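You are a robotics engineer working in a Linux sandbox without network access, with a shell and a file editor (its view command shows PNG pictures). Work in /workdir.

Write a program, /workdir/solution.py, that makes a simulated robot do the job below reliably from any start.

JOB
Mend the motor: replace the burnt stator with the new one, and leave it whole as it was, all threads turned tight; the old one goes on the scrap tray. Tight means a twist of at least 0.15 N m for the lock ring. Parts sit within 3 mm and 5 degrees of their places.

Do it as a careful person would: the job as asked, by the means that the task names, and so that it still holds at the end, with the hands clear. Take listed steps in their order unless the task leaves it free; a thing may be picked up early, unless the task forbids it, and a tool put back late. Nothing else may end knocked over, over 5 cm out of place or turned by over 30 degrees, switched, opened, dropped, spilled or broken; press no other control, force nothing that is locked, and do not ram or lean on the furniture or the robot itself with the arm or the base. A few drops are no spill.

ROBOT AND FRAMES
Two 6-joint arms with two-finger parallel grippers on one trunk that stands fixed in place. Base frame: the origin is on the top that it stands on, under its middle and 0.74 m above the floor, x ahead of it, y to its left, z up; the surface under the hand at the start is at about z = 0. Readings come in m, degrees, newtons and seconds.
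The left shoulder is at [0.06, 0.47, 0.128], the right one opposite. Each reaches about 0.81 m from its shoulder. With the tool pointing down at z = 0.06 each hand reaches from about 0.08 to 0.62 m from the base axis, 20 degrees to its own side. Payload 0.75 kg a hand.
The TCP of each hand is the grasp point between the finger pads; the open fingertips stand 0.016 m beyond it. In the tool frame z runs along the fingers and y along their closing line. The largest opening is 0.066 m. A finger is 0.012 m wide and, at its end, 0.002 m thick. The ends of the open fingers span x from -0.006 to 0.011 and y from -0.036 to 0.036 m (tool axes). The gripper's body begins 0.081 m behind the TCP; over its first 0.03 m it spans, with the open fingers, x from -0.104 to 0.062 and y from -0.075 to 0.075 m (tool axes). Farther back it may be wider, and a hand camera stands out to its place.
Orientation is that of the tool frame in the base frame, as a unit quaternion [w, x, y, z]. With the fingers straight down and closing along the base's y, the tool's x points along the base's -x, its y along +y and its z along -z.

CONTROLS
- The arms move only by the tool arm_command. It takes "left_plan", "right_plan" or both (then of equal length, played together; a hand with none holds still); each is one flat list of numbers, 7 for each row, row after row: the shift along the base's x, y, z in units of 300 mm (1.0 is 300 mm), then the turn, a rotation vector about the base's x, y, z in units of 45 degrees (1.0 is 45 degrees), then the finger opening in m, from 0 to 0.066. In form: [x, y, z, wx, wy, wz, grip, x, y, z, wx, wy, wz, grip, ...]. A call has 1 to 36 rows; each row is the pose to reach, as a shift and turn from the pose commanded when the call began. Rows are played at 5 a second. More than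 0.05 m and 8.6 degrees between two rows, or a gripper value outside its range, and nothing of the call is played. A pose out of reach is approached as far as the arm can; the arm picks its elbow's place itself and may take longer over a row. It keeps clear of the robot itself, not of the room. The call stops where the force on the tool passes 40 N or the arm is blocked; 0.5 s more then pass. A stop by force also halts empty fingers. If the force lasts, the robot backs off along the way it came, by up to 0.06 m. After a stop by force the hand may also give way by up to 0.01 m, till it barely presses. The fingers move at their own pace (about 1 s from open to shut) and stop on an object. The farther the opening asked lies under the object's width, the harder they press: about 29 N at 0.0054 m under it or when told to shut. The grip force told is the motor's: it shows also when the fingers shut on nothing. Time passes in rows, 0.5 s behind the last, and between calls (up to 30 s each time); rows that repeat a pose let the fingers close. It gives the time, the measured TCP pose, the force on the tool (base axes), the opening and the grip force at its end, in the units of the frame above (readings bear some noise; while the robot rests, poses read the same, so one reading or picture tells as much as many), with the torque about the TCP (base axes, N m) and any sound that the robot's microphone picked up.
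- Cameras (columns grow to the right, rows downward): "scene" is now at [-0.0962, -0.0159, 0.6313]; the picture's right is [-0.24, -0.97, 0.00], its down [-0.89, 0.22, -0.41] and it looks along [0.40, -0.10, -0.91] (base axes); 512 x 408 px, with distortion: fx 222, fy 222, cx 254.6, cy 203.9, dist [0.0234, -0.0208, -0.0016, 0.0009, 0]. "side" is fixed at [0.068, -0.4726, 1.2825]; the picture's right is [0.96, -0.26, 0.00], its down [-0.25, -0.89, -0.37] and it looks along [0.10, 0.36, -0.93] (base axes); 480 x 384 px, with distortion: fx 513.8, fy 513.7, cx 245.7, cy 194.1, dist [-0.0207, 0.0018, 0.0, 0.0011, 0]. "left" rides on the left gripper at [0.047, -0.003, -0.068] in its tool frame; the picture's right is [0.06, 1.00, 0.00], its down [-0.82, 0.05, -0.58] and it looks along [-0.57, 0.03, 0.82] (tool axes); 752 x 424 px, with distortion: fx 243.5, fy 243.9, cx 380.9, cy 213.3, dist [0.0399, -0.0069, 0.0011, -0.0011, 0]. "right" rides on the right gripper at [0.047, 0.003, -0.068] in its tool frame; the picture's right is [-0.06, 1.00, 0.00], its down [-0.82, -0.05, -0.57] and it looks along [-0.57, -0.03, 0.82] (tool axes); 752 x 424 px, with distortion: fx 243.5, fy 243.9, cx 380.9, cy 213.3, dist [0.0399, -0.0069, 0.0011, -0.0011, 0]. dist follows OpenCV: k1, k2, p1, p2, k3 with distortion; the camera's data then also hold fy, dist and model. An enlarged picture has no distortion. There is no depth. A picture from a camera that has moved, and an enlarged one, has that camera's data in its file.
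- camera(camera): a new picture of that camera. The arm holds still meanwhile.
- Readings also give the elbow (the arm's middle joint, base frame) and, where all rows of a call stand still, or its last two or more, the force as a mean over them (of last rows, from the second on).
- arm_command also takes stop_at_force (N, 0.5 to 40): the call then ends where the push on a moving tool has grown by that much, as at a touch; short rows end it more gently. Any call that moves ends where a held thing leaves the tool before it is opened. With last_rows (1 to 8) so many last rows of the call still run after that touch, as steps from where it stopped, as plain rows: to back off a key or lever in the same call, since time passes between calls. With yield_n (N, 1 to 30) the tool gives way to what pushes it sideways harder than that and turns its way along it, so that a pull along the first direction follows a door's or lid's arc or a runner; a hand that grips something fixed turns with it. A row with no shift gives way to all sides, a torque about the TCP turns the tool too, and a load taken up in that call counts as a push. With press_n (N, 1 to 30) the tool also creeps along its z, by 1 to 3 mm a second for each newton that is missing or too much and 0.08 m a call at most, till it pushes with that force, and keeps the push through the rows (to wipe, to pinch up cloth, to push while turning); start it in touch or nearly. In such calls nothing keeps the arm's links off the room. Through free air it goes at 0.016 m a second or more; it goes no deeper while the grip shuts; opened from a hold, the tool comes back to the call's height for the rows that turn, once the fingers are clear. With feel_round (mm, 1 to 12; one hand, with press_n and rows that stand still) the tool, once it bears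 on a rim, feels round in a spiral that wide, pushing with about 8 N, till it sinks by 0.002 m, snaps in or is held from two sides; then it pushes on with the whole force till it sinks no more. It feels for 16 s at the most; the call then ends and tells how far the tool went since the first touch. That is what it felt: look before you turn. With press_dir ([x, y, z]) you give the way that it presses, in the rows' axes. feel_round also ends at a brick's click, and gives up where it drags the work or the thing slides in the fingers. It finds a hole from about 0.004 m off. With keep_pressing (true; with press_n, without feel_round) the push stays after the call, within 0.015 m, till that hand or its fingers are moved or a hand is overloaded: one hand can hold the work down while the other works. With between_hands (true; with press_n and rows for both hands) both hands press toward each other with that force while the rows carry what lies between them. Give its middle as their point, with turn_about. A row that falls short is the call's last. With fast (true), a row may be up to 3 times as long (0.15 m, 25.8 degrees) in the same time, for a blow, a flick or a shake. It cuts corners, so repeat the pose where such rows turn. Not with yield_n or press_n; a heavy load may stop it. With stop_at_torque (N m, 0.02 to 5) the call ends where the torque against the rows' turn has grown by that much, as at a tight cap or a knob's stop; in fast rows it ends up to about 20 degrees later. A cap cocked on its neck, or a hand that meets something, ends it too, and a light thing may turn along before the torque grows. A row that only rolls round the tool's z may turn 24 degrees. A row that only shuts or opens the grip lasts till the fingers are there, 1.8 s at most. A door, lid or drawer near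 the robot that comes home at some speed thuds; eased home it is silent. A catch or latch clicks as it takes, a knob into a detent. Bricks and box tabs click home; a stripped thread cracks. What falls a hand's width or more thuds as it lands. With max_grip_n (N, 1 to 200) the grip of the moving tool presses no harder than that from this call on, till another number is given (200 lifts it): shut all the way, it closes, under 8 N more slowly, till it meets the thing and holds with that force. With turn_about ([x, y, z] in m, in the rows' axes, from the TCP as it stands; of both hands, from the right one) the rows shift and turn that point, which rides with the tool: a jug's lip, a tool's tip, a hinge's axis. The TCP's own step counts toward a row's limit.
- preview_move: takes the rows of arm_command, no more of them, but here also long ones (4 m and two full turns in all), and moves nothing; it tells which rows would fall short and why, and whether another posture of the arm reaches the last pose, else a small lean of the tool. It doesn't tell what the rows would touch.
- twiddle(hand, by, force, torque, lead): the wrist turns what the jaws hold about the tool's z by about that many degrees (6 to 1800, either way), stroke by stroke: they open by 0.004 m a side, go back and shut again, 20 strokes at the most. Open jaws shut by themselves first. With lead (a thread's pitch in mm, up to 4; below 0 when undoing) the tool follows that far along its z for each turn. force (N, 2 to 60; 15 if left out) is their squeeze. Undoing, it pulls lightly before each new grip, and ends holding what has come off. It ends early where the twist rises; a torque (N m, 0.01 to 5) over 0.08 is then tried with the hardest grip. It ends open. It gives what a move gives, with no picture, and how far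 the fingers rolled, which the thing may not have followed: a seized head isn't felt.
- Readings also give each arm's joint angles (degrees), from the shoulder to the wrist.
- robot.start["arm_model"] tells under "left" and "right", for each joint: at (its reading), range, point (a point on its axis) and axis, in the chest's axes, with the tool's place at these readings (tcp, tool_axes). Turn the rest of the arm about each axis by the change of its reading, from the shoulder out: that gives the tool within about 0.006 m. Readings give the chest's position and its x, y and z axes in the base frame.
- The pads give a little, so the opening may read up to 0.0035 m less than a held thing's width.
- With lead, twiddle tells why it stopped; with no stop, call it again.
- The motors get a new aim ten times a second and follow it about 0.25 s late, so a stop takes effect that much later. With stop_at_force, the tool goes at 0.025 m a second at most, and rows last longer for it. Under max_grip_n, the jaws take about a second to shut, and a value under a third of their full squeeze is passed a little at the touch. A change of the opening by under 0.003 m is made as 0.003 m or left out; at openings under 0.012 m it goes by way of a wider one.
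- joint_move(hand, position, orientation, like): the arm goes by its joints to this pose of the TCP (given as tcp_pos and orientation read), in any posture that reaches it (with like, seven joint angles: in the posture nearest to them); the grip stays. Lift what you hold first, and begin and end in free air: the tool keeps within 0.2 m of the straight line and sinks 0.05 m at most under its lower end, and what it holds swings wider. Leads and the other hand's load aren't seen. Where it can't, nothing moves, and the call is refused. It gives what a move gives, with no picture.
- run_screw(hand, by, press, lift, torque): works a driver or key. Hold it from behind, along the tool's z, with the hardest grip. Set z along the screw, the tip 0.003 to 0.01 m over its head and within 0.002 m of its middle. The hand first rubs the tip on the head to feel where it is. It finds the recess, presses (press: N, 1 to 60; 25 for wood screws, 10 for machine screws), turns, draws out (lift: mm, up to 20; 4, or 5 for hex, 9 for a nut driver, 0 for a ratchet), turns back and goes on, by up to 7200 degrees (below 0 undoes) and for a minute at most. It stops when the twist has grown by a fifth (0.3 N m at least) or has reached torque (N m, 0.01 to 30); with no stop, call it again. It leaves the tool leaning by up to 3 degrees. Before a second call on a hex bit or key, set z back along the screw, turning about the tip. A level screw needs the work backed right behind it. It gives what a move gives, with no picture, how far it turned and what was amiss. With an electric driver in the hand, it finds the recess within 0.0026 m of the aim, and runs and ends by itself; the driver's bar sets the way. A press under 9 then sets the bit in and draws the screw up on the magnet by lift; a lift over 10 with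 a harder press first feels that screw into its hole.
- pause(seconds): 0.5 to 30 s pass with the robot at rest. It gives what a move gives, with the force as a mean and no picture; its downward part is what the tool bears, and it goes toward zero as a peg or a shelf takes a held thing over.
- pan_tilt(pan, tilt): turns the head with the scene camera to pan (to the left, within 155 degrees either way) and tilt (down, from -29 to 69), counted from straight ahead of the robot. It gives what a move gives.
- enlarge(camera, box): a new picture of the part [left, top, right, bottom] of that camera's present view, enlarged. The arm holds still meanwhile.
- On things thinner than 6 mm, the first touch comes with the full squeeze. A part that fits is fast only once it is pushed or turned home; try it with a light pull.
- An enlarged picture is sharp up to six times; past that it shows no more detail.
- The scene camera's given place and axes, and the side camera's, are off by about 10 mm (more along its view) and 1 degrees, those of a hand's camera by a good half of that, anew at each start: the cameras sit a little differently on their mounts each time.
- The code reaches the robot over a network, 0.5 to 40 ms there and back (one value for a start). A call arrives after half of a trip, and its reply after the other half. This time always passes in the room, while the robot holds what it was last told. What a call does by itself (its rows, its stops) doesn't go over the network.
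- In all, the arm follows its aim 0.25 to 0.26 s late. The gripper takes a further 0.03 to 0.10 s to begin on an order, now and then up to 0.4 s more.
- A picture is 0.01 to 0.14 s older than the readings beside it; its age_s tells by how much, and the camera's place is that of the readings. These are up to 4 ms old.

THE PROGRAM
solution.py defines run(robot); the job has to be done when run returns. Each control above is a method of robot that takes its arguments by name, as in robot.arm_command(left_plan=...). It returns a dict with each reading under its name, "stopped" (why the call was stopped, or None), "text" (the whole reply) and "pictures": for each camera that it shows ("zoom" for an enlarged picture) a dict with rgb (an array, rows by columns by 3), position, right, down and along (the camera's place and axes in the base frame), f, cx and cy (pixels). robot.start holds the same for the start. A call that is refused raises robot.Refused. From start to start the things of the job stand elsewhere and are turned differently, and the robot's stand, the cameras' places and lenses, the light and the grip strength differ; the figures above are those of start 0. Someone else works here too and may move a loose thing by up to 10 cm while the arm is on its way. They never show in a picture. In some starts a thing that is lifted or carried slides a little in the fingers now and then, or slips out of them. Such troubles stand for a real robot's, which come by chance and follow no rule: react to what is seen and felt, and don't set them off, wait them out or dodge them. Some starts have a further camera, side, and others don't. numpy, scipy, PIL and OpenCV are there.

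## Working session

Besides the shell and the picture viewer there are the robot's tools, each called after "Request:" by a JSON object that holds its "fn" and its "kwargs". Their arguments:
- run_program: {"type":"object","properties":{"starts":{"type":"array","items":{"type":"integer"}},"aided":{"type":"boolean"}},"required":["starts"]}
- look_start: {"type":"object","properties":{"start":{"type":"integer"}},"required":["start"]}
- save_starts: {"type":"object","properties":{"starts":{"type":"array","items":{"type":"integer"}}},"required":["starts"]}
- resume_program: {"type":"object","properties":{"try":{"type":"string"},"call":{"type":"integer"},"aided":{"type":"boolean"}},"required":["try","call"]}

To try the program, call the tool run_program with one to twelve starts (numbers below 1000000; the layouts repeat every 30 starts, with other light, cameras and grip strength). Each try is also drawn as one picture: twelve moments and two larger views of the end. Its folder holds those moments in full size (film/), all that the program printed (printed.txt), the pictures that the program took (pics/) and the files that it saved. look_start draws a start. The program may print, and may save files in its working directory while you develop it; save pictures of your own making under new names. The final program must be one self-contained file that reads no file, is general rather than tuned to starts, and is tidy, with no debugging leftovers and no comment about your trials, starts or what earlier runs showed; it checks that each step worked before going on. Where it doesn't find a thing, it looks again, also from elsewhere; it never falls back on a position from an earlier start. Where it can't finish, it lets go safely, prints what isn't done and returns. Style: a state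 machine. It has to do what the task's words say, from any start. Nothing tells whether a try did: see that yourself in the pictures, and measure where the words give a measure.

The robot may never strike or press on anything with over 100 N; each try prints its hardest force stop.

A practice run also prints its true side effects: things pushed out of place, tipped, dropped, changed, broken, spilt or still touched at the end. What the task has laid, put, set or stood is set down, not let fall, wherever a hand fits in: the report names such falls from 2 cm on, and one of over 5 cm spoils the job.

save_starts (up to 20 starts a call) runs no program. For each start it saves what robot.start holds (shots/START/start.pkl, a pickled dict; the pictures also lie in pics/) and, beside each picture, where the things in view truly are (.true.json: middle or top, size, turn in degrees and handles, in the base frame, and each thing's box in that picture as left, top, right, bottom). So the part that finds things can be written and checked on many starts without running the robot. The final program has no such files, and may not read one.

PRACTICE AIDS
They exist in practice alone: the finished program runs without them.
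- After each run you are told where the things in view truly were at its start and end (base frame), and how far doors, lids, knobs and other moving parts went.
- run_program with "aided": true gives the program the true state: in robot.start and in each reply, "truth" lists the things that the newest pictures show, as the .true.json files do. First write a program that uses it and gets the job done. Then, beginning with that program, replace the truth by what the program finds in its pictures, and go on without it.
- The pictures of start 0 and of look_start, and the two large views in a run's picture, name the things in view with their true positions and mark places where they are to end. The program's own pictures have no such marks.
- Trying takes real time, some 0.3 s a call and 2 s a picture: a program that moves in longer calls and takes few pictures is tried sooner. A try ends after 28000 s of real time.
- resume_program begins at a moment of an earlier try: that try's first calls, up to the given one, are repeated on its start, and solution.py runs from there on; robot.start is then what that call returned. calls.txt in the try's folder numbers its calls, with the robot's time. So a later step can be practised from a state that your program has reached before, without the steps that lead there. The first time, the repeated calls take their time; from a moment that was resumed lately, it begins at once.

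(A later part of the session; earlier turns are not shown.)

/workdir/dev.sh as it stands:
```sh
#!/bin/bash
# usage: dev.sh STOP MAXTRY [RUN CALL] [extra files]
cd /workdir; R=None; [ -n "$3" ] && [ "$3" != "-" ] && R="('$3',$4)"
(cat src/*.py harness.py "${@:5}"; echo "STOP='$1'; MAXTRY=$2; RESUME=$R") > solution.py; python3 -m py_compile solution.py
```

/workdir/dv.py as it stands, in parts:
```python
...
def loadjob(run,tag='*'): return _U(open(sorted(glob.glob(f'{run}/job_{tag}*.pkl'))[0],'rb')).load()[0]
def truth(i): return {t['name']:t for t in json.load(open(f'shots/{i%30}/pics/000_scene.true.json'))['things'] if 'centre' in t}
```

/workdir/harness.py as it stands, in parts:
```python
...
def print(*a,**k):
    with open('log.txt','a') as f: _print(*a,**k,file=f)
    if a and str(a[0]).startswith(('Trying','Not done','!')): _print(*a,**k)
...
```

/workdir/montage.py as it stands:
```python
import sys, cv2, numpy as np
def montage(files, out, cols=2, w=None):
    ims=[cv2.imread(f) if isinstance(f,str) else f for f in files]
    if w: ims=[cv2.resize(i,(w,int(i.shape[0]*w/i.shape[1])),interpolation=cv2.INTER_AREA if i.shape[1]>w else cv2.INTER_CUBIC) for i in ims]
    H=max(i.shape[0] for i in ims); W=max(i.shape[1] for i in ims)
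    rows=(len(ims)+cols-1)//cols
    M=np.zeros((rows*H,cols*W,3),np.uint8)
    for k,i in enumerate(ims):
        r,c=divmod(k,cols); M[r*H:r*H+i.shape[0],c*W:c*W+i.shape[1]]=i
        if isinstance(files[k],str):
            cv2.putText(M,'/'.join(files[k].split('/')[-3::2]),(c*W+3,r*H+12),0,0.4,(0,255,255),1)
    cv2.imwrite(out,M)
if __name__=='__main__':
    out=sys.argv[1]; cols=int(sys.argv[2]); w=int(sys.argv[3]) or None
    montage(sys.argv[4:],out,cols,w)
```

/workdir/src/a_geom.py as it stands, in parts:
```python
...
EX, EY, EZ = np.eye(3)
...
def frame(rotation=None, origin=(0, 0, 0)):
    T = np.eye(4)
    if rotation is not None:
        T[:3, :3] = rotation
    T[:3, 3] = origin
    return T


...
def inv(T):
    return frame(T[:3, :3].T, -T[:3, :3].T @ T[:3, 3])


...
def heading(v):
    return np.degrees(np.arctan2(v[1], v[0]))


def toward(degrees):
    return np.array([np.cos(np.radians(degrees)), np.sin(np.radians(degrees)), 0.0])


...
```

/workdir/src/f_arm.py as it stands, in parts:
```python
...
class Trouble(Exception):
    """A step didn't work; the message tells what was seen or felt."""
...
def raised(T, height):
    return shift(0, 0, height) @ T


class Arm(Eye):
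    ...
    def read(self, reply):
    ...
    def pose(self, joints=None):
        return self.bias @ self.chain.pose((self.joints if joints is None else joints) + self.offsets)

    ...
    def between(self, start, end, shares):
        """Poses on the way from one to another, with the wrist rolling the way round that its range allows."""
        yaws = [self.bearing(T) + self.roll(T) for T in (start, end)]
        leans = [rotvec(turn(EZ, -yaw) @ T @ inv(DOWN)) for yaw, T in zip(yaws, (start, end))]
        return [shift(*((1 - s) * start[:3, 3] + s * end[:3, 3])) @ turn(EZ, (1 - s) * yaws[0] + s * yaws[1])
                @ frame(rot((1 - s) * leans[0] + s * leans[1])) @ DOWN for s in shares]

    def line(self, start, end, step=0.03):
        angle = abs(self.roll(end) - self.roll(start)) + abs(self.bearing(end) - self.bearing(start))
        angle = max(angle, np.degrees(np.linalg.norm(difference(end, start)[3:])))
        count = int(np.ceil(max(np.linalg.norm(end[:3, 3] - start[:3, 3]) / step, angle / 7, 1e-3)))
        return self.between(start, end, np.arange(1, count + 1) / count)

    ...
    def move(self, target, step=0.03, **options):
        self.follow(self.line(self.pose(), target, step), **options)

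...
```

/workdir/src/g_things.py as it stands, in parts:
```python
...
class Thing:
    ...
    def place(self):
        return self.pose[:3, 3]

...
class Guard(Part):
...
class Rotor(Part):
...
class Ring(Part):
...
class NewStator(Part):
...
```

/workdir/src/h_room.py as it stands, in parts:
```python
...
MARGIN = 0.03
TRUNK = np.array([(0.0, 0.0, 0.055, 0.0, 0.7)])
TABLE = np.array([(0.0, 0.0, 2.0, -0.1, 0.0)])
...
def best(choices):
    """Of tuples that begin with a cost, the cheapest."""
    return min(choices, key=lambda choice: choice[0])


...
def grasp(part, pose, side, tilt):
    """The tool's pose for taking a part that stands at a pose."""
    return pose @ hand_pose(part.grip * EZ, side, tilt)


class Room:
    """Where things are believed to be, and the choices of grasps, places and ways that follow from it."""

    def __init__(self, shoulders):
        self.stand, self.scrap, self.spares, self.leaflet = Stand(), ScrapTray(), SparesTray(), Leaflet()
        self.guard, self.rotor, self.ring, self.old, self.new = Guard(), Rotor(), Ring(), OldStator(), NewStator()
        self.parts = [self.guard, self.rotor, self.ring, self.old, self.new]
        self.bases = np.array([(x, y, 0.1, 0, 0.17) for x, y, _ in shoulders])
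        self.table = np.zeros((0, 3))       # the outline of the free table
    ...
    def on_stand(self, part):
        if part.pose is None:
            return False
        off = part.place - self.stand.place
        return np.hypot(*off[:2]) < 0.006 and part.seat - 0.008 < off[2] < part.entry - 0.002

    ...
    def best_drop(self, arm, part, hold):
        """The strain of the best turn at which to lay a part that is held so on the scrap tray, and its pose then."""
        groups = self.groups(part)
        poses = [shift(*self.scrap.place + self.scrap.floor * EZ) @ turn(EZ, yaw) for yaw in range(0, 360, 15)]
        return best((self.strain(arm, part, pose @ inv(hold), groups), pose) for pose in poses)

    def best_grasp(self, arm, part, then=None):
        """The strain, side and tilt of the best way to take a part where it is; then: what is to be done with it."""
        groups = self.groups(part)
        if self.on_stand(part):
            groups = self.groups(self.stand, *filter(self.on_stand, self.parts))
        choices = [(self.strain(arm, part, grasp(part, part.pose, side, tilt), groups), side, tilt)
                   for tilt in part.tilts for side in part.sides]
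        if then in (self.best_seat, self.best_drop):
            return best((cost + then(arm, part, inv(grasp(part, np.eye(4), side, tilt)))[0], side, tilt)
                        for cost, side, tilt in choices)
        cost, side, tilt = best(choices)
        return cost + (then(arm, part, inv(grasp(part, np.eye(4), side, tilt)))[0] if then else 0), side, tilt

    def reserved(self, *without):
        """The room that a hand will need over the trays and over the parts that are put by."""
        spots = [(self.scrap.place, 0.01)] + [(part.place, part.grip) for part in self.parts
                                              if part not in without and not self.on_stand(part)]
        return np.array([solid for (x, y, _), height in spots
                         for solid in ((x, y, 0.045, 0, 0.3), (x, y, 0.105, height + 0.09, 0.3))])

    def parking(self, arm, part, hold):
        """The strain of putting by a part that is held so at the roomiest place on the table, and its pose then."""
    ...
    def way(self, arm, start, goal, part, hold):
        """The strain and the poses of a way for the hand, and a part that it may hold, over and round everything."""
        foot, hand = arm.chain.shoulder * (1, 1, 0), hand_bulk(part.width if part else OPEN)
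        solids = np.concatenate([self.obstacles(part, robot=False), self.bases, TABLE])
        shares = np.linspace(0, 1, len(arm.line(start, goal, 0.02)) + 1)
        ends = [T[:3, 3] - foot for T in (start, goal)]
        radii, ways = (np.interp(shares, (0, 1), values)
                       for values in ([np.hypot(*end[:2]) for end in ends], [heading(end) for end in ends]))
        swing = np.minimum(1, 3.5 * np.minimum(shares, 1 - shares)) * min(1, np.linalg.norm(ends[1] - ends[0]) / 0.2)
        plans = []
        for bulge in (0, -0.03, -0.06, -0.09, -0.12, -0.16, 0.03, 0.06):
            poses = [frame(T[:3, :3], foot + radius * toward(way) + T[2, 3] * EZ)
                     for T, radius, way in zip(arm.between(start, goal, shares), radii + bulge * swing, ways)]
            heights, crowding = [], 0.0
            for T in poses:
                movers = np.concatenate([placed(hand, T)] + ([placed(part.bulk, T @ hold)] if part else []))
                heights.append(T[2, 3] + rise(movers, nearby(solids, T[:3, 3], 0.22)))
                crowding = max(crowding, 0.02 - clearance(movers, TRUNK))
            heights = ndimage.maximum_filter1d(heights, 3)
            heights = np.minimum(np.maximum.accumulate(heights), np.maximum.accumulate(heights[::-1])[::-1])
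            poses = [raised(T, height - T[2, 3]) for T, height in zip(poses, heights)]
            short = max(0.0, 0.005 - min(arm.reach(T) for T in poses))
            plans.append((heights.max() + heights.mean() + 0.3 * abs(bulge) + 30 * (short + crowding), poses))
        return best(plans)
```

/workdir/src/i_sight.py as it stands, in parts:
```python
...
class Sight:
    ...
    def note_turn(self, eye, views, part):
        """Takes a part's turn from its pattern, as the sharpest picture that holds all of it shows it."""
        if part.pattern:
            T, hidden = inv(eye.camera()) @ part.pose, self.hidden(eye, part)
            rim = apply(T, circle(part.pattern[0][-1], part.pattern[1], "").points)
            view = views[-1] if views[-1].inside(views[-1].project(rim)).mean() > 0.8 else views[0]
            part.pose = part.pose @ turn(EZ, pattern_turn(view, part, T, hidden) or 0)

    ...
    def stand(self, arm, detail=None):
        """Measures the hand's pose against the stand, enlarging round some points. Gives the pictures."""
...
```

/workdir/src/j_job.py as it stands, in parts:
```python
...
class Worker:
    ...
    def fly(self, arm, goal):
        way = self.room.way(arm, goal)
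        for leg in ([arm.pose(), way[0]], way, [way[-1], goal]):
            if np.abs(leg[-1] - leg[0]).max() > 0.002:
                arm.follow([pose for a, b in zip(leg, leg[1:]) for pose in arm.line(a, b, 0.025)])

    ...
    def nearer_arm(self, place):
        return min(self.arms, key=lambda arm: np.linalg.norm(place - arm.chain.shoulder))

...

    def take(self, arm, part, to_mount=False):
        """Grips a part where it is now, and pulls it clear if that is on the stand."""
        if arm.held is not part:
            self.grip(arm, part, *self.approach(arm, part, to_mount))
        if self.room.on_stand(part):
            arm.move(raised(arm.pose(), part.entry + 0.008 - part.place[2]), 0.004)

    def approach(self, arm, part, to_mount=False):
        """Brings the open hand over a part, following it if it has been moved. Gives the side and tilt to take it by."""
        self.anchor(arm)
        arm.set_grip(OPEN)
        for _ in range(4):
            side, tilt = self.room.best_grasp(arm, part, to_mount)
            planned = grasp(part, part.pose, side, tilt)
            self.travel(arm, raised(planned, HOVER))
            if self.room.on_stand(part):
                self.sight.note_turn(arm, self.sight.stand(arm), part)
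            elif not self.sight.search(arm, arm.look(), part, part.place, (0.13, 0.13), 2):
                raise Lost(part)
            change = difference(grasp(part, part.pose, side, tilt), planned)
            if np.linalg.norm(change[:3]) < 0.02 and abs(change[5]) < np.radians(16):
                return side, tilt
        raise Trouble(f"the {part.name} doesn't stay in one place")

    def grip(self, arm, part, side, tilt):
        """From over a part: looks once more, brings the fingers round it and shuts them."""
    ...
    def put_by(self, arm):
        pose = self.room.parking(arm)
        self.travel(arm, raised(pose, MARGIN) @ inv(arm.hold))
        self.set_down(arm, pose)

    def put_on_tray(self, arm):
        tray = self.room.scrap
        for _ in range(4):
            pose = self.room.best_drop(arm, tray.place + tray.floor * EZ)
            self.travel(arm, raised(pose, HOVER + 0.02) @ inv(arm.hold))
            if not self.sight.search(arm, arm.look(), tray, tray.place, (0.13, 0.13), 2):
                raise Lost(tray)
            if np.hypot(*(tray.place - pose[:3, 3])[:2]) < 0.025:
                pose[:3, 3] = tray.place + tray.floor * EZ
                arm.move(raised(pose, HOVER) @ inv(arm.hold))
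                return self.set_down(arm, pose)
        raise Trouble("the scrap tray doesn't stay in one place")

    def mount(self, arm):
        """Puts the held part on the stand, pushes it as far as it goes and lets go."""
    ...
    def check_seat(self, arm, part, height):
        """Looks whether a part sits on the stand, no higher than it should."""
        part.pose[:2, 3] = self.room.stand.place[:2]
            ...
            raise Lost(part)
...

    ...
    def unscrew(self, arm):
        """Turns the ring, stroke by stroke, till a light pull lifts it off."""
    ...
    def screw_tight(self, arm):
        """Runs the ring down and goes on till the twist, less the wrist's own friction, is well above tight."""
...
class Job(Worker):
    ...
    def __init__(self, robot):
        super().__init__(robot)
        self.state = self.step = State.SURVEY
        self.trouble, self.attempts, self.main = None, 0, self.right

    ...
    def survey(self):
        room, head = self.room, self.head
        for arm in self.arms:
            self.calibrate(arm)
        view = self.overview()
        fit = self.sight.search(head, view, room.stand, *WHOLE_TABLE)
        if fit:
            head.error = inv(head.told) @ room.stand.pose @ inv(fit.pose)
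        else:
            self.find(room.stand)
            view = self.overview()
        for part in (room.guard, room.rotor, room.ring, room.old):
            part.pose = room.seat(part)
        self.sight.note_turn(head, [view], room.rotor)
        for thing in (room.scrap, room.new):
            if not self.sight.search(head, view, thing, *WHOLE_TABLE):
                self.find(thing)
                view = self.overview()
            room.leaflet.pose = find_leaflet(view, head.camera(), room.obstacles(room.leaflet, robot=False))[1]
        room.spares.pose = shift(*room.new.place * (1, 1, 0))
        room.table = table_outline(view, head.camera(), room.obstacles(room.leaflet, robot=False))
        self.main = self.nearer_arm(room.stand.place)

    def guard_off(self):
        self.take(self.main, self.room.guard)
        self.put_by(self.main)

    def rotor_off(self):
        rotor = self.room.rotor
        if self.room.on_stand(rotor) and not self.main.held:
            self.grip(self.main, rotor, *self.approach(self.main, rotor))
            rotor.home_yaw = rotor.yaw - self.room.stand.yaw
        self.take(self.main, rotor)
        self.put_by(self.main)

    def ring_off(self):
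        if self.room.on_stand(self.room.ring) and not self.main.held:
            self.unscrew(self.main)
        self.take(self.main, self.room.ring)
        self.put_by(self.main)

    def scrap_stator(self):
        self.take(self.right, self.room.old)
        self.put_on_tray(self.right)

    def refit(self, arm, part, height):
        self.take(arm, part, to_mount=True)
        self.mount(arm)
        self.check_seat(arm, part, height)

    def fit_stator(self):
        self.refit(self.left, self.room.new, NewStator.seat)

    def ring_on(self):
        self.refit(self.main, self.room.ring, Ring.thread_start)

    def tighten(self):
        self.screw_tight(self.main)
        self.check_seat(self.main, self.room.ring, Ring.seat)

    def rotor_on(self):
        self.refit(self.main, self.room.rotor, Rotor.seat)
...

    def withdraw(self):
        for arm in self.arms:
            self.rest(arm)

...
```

View /workdir/v/a.png

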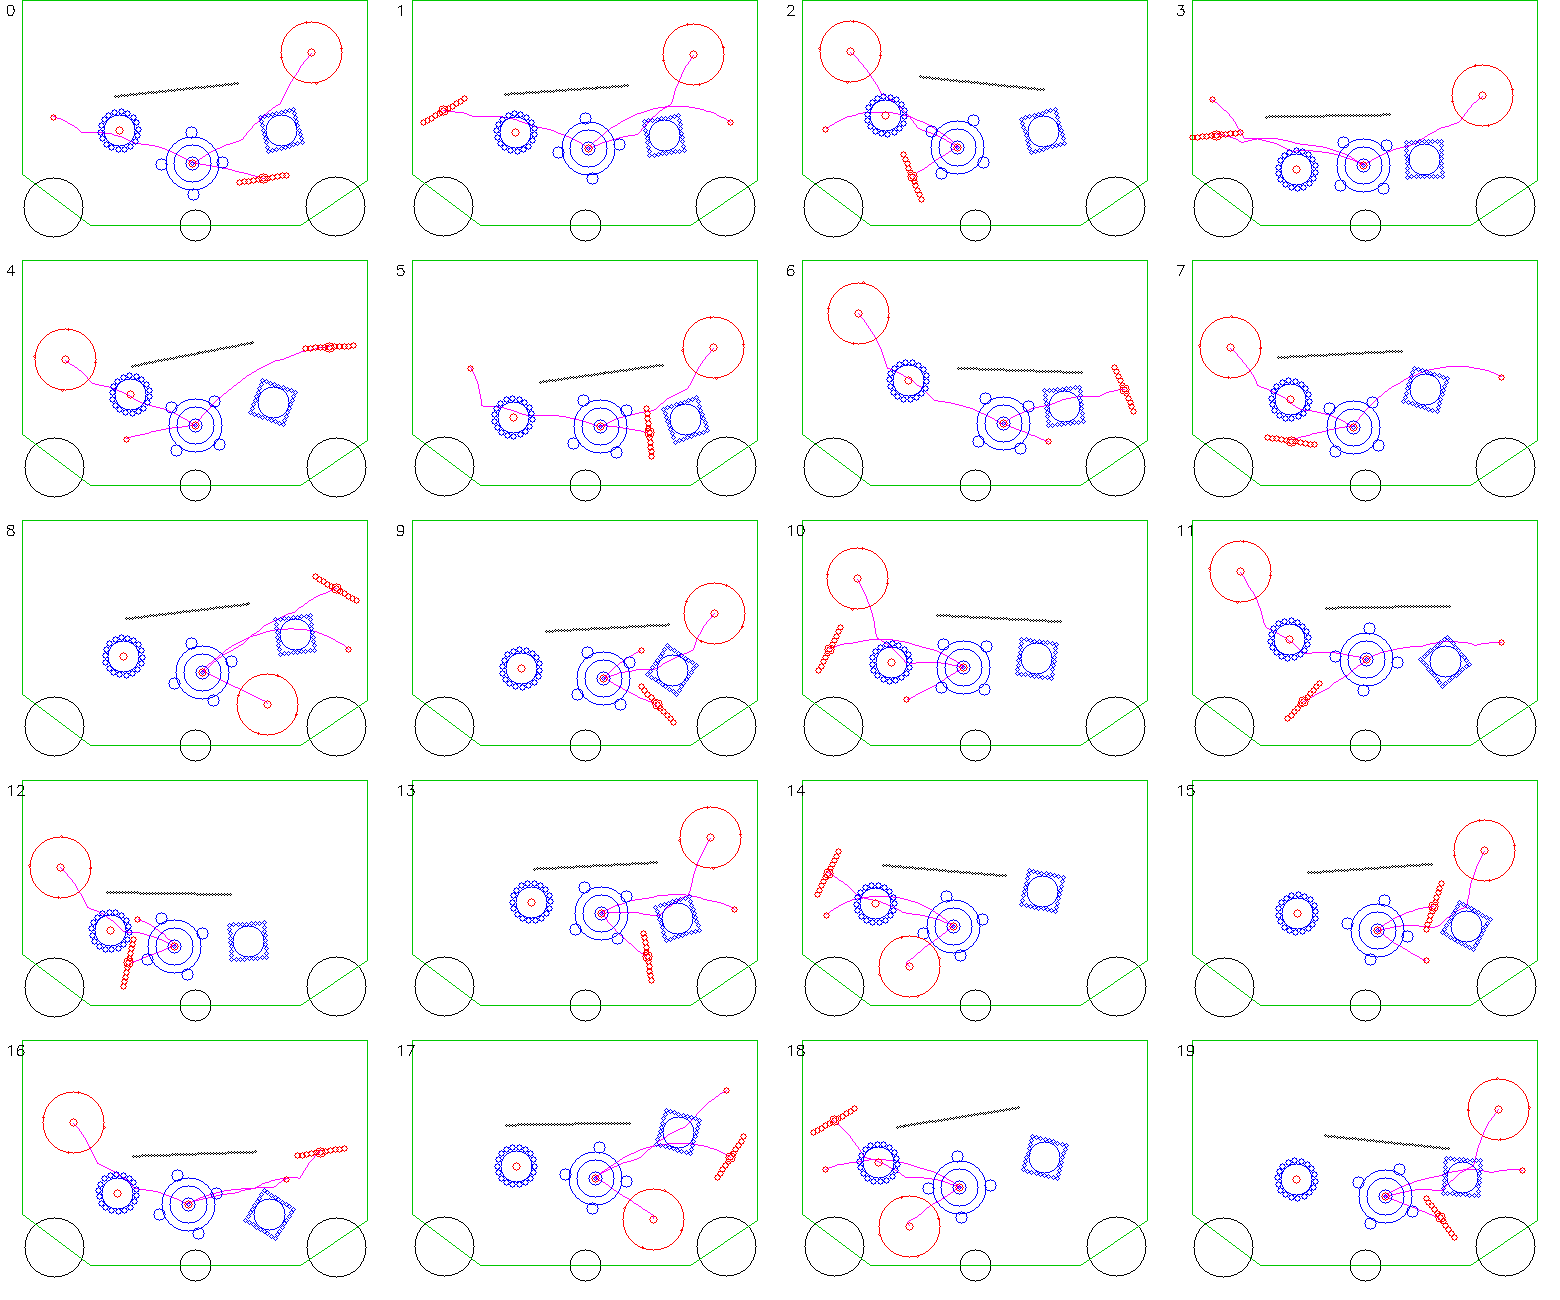

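```bash
cd /workdir && python3 - <<'E'
s=open('src/h_room.py').read()
a=s.index('        shares = np.linspace(0, 1, len(arm.line(start, goal, 0.02)) + 1)')
b=s.index('            heights, crowding = [], 0.0')
new='''        shares = np.linspace(0, 1, len(arm.line(start, goal, 0.02)) + 1)
        (first, way0), (last, way1) = ((np.hypot(*(T[:3, 3] - foot)[:2]), heading(T[:3, 3] - foot)) for T in (start, goal))
        routes = [((0, 1), (first, last), (way0, way1))]
        if len(shares) > 8:
            routes += [((0, 0.25, 0.75, 1), (first, radius, radius, last),
                        (way0, way0 + cut * (way1 - way0), way1 - cut * (way1 - way0), way1))
                       for radius in np.arange(0.25, 0.47, 0.03) for cut in (0, 0.25)]
        plans, straight = [], arm.between(start, goal, shares)
        for knots, radii, ways in routes:
            poses = [frame(T[:3, :3], foot + radius * toward(way) + T[2, 3] * EZ)
                     for T, radius, way in zip(straight, np.interp(shares, knots, radii), np.interp(shares, knots, ways))]
'''
s=s[:a]+new+s[b:]
s=s.replace("heights.max() + heights.mean() + 0.3 * abs(bulge) + 30","heights.max() + heights.mean() + 0.2 * np.abs(np.diff(radii)).sum() + 30")
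open('src/h_room.py','w').write(s)
E
cat > t_x.py <<'E'
from dv import *
for n in range(6):
    job=loadjob(f'runs/029_start{n}'); T=job.room.table; m=(T[:,0]>.2)&(T[:,0]<.55)&(abs(T[:,1])>.5)
    print(n,T[m&(T[:,1]>0),1].round(3)[::4],T[m&(T[:,1]<0),1].round(3)[::4], (job.room.stand.place-truth(n)['thrust stand']['centre'])[:2])
E
python3 t_x.py; python3 t_room.py 6 19 9 12 7
```

```text
0 [0.616 0.612 0.609 0.612] [-0.596 -0.597 -0.599 -0.596] [0.0189 0.0052]
1 [0.622 0.612 0.613 0.612] [-0.598 -0.598 -0.598 -0.597] [-0.0177  0.0052]
2 [0.671 0.669 0.672] [-0.543 -0.542 -0.542 -0.542 -0.544] [0.01   0.0122]
3 [0.671 0.652 0.652] [-0.553 -0.555 -0.554 -0.554 -0.552] [-0.0032 -0.001 ]
4 [0.595 0.595 0.595 0.597] [-0.613 -0.614 -0.615 -0.612] [ 0.0033 -0.0055]
5 [0.583 0.556 0.555 0.554] [-0.655 -0.655 -0.653 -0.656] [0.0024 0.0014]
 6 r | l 29.0 t20 ro  23 z0.22 re-13 lf  48 rm102 | r 0.6 t 0 ro -79 z0.16 re 30 lf  49 rm 74 | r 0.5 t 0 ro  -4 z0.12 re 30 lf  40 rm114 | r 0.7 t0 ro  -4 | l 0.8 t20 ro -39 12s
19 r | r 3.9 t10 ro  -6 z0.43 re-81 lf  45 rm 25 | r 0.6 t 0 ro -50 z0.16 re 21 lf 119 rm 33 | r 0.5 t 0 ro  -5 z0.12 re 30 lf  50 rm103 | r 0.7 t0 ro  -5 | l 0.7 t15 ro -56 11s
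 9 r | r 1.1 t10 ro -39 z0.27 re 17 lf  48 rm 42 | r 0.5 t 0 ro -81 z0.16 re 41 lf  50 rm 75 | r 0.5 t 0 ro   9 z0.12 re 21 lf 111 rm 52 | r 0.6 t0 ro   9 | l 0.7 t15 ro -33 12s
12 l | l 1.4 t10 ro   7 z0.35 re 15 lf  41 rm 29 | l 0.9 t-8 ro  48 z0.16 re  9 lf 103 rm 21 | l 1.1 t 0 ro   6 z0.12 re 43 lf  41 rm 14 | r 0.7 t15 ro  43 | l 0.7 t0 ro -60 10s
 7 l | l 1.3 t20 ro -62 z0.27 re 29 lf  43 rm 29 | l 0.6 t-8 ro  77 z0.16 re 38 lf 153 rm 39 | r 0.6 t 0 ro -52 z0.12 re 17 lf  58 rm169 | r 0.7 t10 ro  40 | l 0.7 t0 ro -30 11s
```

```bash
cd /workdir && python3 - <<'E'
s=open('src/h_room.py').read()
s=s.replace("TRUNK = np.array([(0.0, 0.0, 0.055, 0.0, 0.7)])","TRUNK = np.array([(0.0, 0.0, 0.055, 0.0, 0.02), (0.0, 0.0, 0.04, 0.0, 0.7)])")
a=s.index('        if then in (self.best_seat'); b=s.index('    def reserved(')
s=s[:a]+'''        if then:
            choices = [(cost + then(arm, part, hold_of(part, side, tilt))[0], side, tilt) for cost, side, tilt in choices]
        return best(choices)

    def best_arm(self, arms, part, then=None):
        """The arm that takes a part with more ease and then does something with it, or else puts it by."""
        def strain(arm):
            cost, side, tilt = self.best_grasp(arm, part, then)
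            return cost if then else cost + self.parking(arm, part, hold_of(part, side, tilt))[0]

        return min(arms, key=strain)

'''+s[b:]
s=s.replace('''class Room:''','''def hold_of(part, side, tilt):
    """The pose, in the tool's frame, of a part that is taken so."""
    return inv(grasp(part, np.eye(4), side, tilt))


class Room:''')
open('src/h_room.py','w').write(s)

s=open('src/j_job.py').read()
s=s.replace("way = self.room.way(arm, goal)","way = self.room.way(arm, arm.pose(), goal, arm.held, arm.hold)[1]")
a=s.index('    def take(self'); b=s.index('        """Brings the open hand over a part')
s=s[:a]+'''    def holder(self, part):
        return next((arm for arm in self.arms if arm.held is part), None)

    def take(self, part, then=None):
        """Grips a part where it is now, and pulls it clear if that is on the stand. Gives the arm that has it."""
        arm = self.holder(part)
        if not arm:
            arm = self.room.best_arm(self.arms, part, then)
            self.grip(arm, part, *self.approach(arm, part, then))
        if self.room.on_stand(part):
            arm.move(raised(arm.pose(), part.entry + 0.008 - part.place[2]), 0.004)
        return arm

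    def approach(self, arm, part, then=None):
'''+s[b:]
s=s.replace("side, tilt = self.room.best_grasp(arm, part, to_mount)","side, tilt = self.room.best_grasp(arm, part, then)[1:]")
s=s.replace('''        pose = self.room.parking(arm)
''','''        pose = self.room.parking(arm, arm.held, arm.hold)[1]
        if pose is None:
            raise Trouble(f"there is no room on the table for the {arm.held.name}")
''')
s=s.replace("pose = self.room.best_drop(arm, tray.place + tray.floor * EZ)","pose = self.room.best_drop(arm, arm.held, arm.hold)[1]")
s=s.replace("self.trouble, self.attempts, self.main = None, 0, self.right","self.trouble, self.attempts = None, 0")
s=s.replace("        self.main = self.nearer_arm(room.stand.place)\n","")
s=s.replace('''        self.sight.note_turn(head, [view], room.rotor)
''','''        self.sight.note_turn(head, [view], room.rotor)
        room.rotor.home_yaw = room.rotor.yaw - room.stand.yaw
''')
a=s.index('    def guard_off(self'); b=s.index('    def withdraw(')
s=s[:a]+'''    def guard_off(self):
        self.put_by(self.take(self.room.guard))

    def rotor_off(self):
        self.put_by(self.take(self.room.rotor))

    def ring_off(self):
        ring = self.room.ring
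        if self.room.on_stand(ring) and not self.holder(ring):
            self.unscrew(self.nearer_arm(ring.place))
        self.put_by(self.take(ring))

    def scrap_stator(self):
        self.put_on_tray(self.take(self.room.old, self.room.best_drop))

    def refit(self, part, height):
        arm = self.take(part, self.room.best_seat)
        self.mount(arm)
        self.check_seat(arm, part, height)

    def fit_stator(self):
        self.refit(self.room.new, NewStator.seat)

    def ring_on(self):
        self.refit(self.room.ring, Ring.thread_start)

    def tighten(self):
        arm = self.nearer_arm(self.room.stand.place)
        self.screw_tight(arm)
        self.check_seat(arm, self.room.ring, Ring.seat)

    def rotor_on(self):
        self.refit(self.room.rotor, Rotor.seat)

    def guard_on(self):
        self.refit(self.room.guard, Guard.seat)

'''+s[b:]
open('src/j_job.py','w').write(s)
E
./dev.sh END 1
```

```text
(no output)
```

Request:
{"fn": "run_program", "kwargs": {"starts": [1,2], "aided": true}}

```text
start 1: the program ran to its end; ended at 782 s after 647 calls; force stops 0; side effects: km guard is still touched; picture: runs/030_start1/film.png
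truly, at the start (base frame, m): thrust stand middle [0.255, -0.013, 0.043], turned -128.0 degrees; new stator middle [0.308, 0.231, 0.012], turned -76.0 degrees; lock ring middle [0.255, -0.013, 0.08], turned -128.0 degrees; propeller rotor middle [0.255, -0.013, 0.087], turned -128.0 degrees; wire guard middle [0.255, -0.013, 0.085], turned -128.0 degrees; burnt stator middle [0.255, -0.013, 0.069], turned -128.0 degrees; scrap tray top [0.297, -0.264, 0.004], turned -81.0 degrees; scrap tray middle [0.297, -0.264, 0.014], turned -81.0 degrees; spares tray middle [0.308, 0.231, 0.007], turned -76.0 degrees; motor leaflet middle [0.544, 0.068, 0.133], turned -86.0 degrees
truly, at the end (base frame, m): thrust stand middle [0.254, -0.018, 0.043], turned -129.0 degrees; new stator middle [0.254, -0.018, 0.069], turned -129.0 degrees; lock ring middle [0.254, -0.018, 0.08], turned 116.0 degrees; propeller rotor middle [0.254, -0.018, 0.087], turned -132.0 degrees; wire guard middle [0.254, -0.018, 0.101], turned -129.0 degrees; burnt stator middle [0.296, -0.262, 0.012], turned -151.0 degrees; scrap tray top [0.297, -0.264, 0.004], turned -81.0 degrees; scrap tray middle [0.297, -0.264, 0.014], turned -81.0 degrees; spares tray middle [0.309, 0.231, 0.007], turned -76.0 degrees; motor leaflet middle [0.544, 0.068, 0.133], turned -86.0 degrees
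Trying to push the guard on: the thrust stand isn't seen where it was expected.
!== RECOVER call 647 t=782.1 real 730s cpu 33s

start 2: the program ran to its end; ended at 303 s after 207 calls; force stops 0; side effects: km burnt is still touched; picture: runs/030_start2/film.png
truly, at the start (base frame, m): thrust stand middle [0.26, 0.059, 0.043], turned -76.0 degrees; new stator middle [0.365, 0.297, 0.012], turned -54.0 degrees; lock ring middle [0.26, 0.059, 0.08], turned -76.0 degrees; propeller rotor middle [0.26, 0.059, 0.087], turned -76.0 degrees; wire guard middle [0.26, 0.059, 0.085], turned -76.0 degrees; burnt stator middle [0.26, 0.059, 0.069], turned -76.0 degrees; scrap tray top [0.313, -0.227, 0.004], turned -74.0 degrees; scrap tray middle [0.313, -0.227, 0.014], turned -74.0 degrees; motor leaflet middle [0.566, -0.033, 0.133], turned -96.0 degrees; spares tray middle [0.365, 0.297, 0.007], turned -54.0 degrees
truly, at the end (base frame, m): thrust stand middle [0.26, 0.059, 0.043], turned -76.0 degrees; new stator middle [0.365, 0.297, 0.012], turned -54.0 degrees; lock ring middle [0.283, 0.397, 0.005], turned -91.0 degrees; propeller rotor middle [0.165, 0.205, 0.027], turned -158.0 degrees; wire guard middle [0.509, 0.505, 0.073], turned -39.0 degrees; burnt stator middle [0.356, -0.224, 0.078], turned -163.0 degrees; scrap tray top [0.313, -0.227, 0.004], turned -74.0 degrees; scrap tray middle [0.313, -0.227, 0.014], turned -74.0 degrees; motor leaflet middle [0.566, -0.033, 0.133], turned -96.0 degrees; spares tray middle [0.365, 0.297, 0.007], turned -54.0 degrees
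Trying to put the burnt stator on the scrap tray: the scrap tray isn't seen where it was expected.
!== RECOVER call 207 t=302.6 real 285s cpu 21s
```

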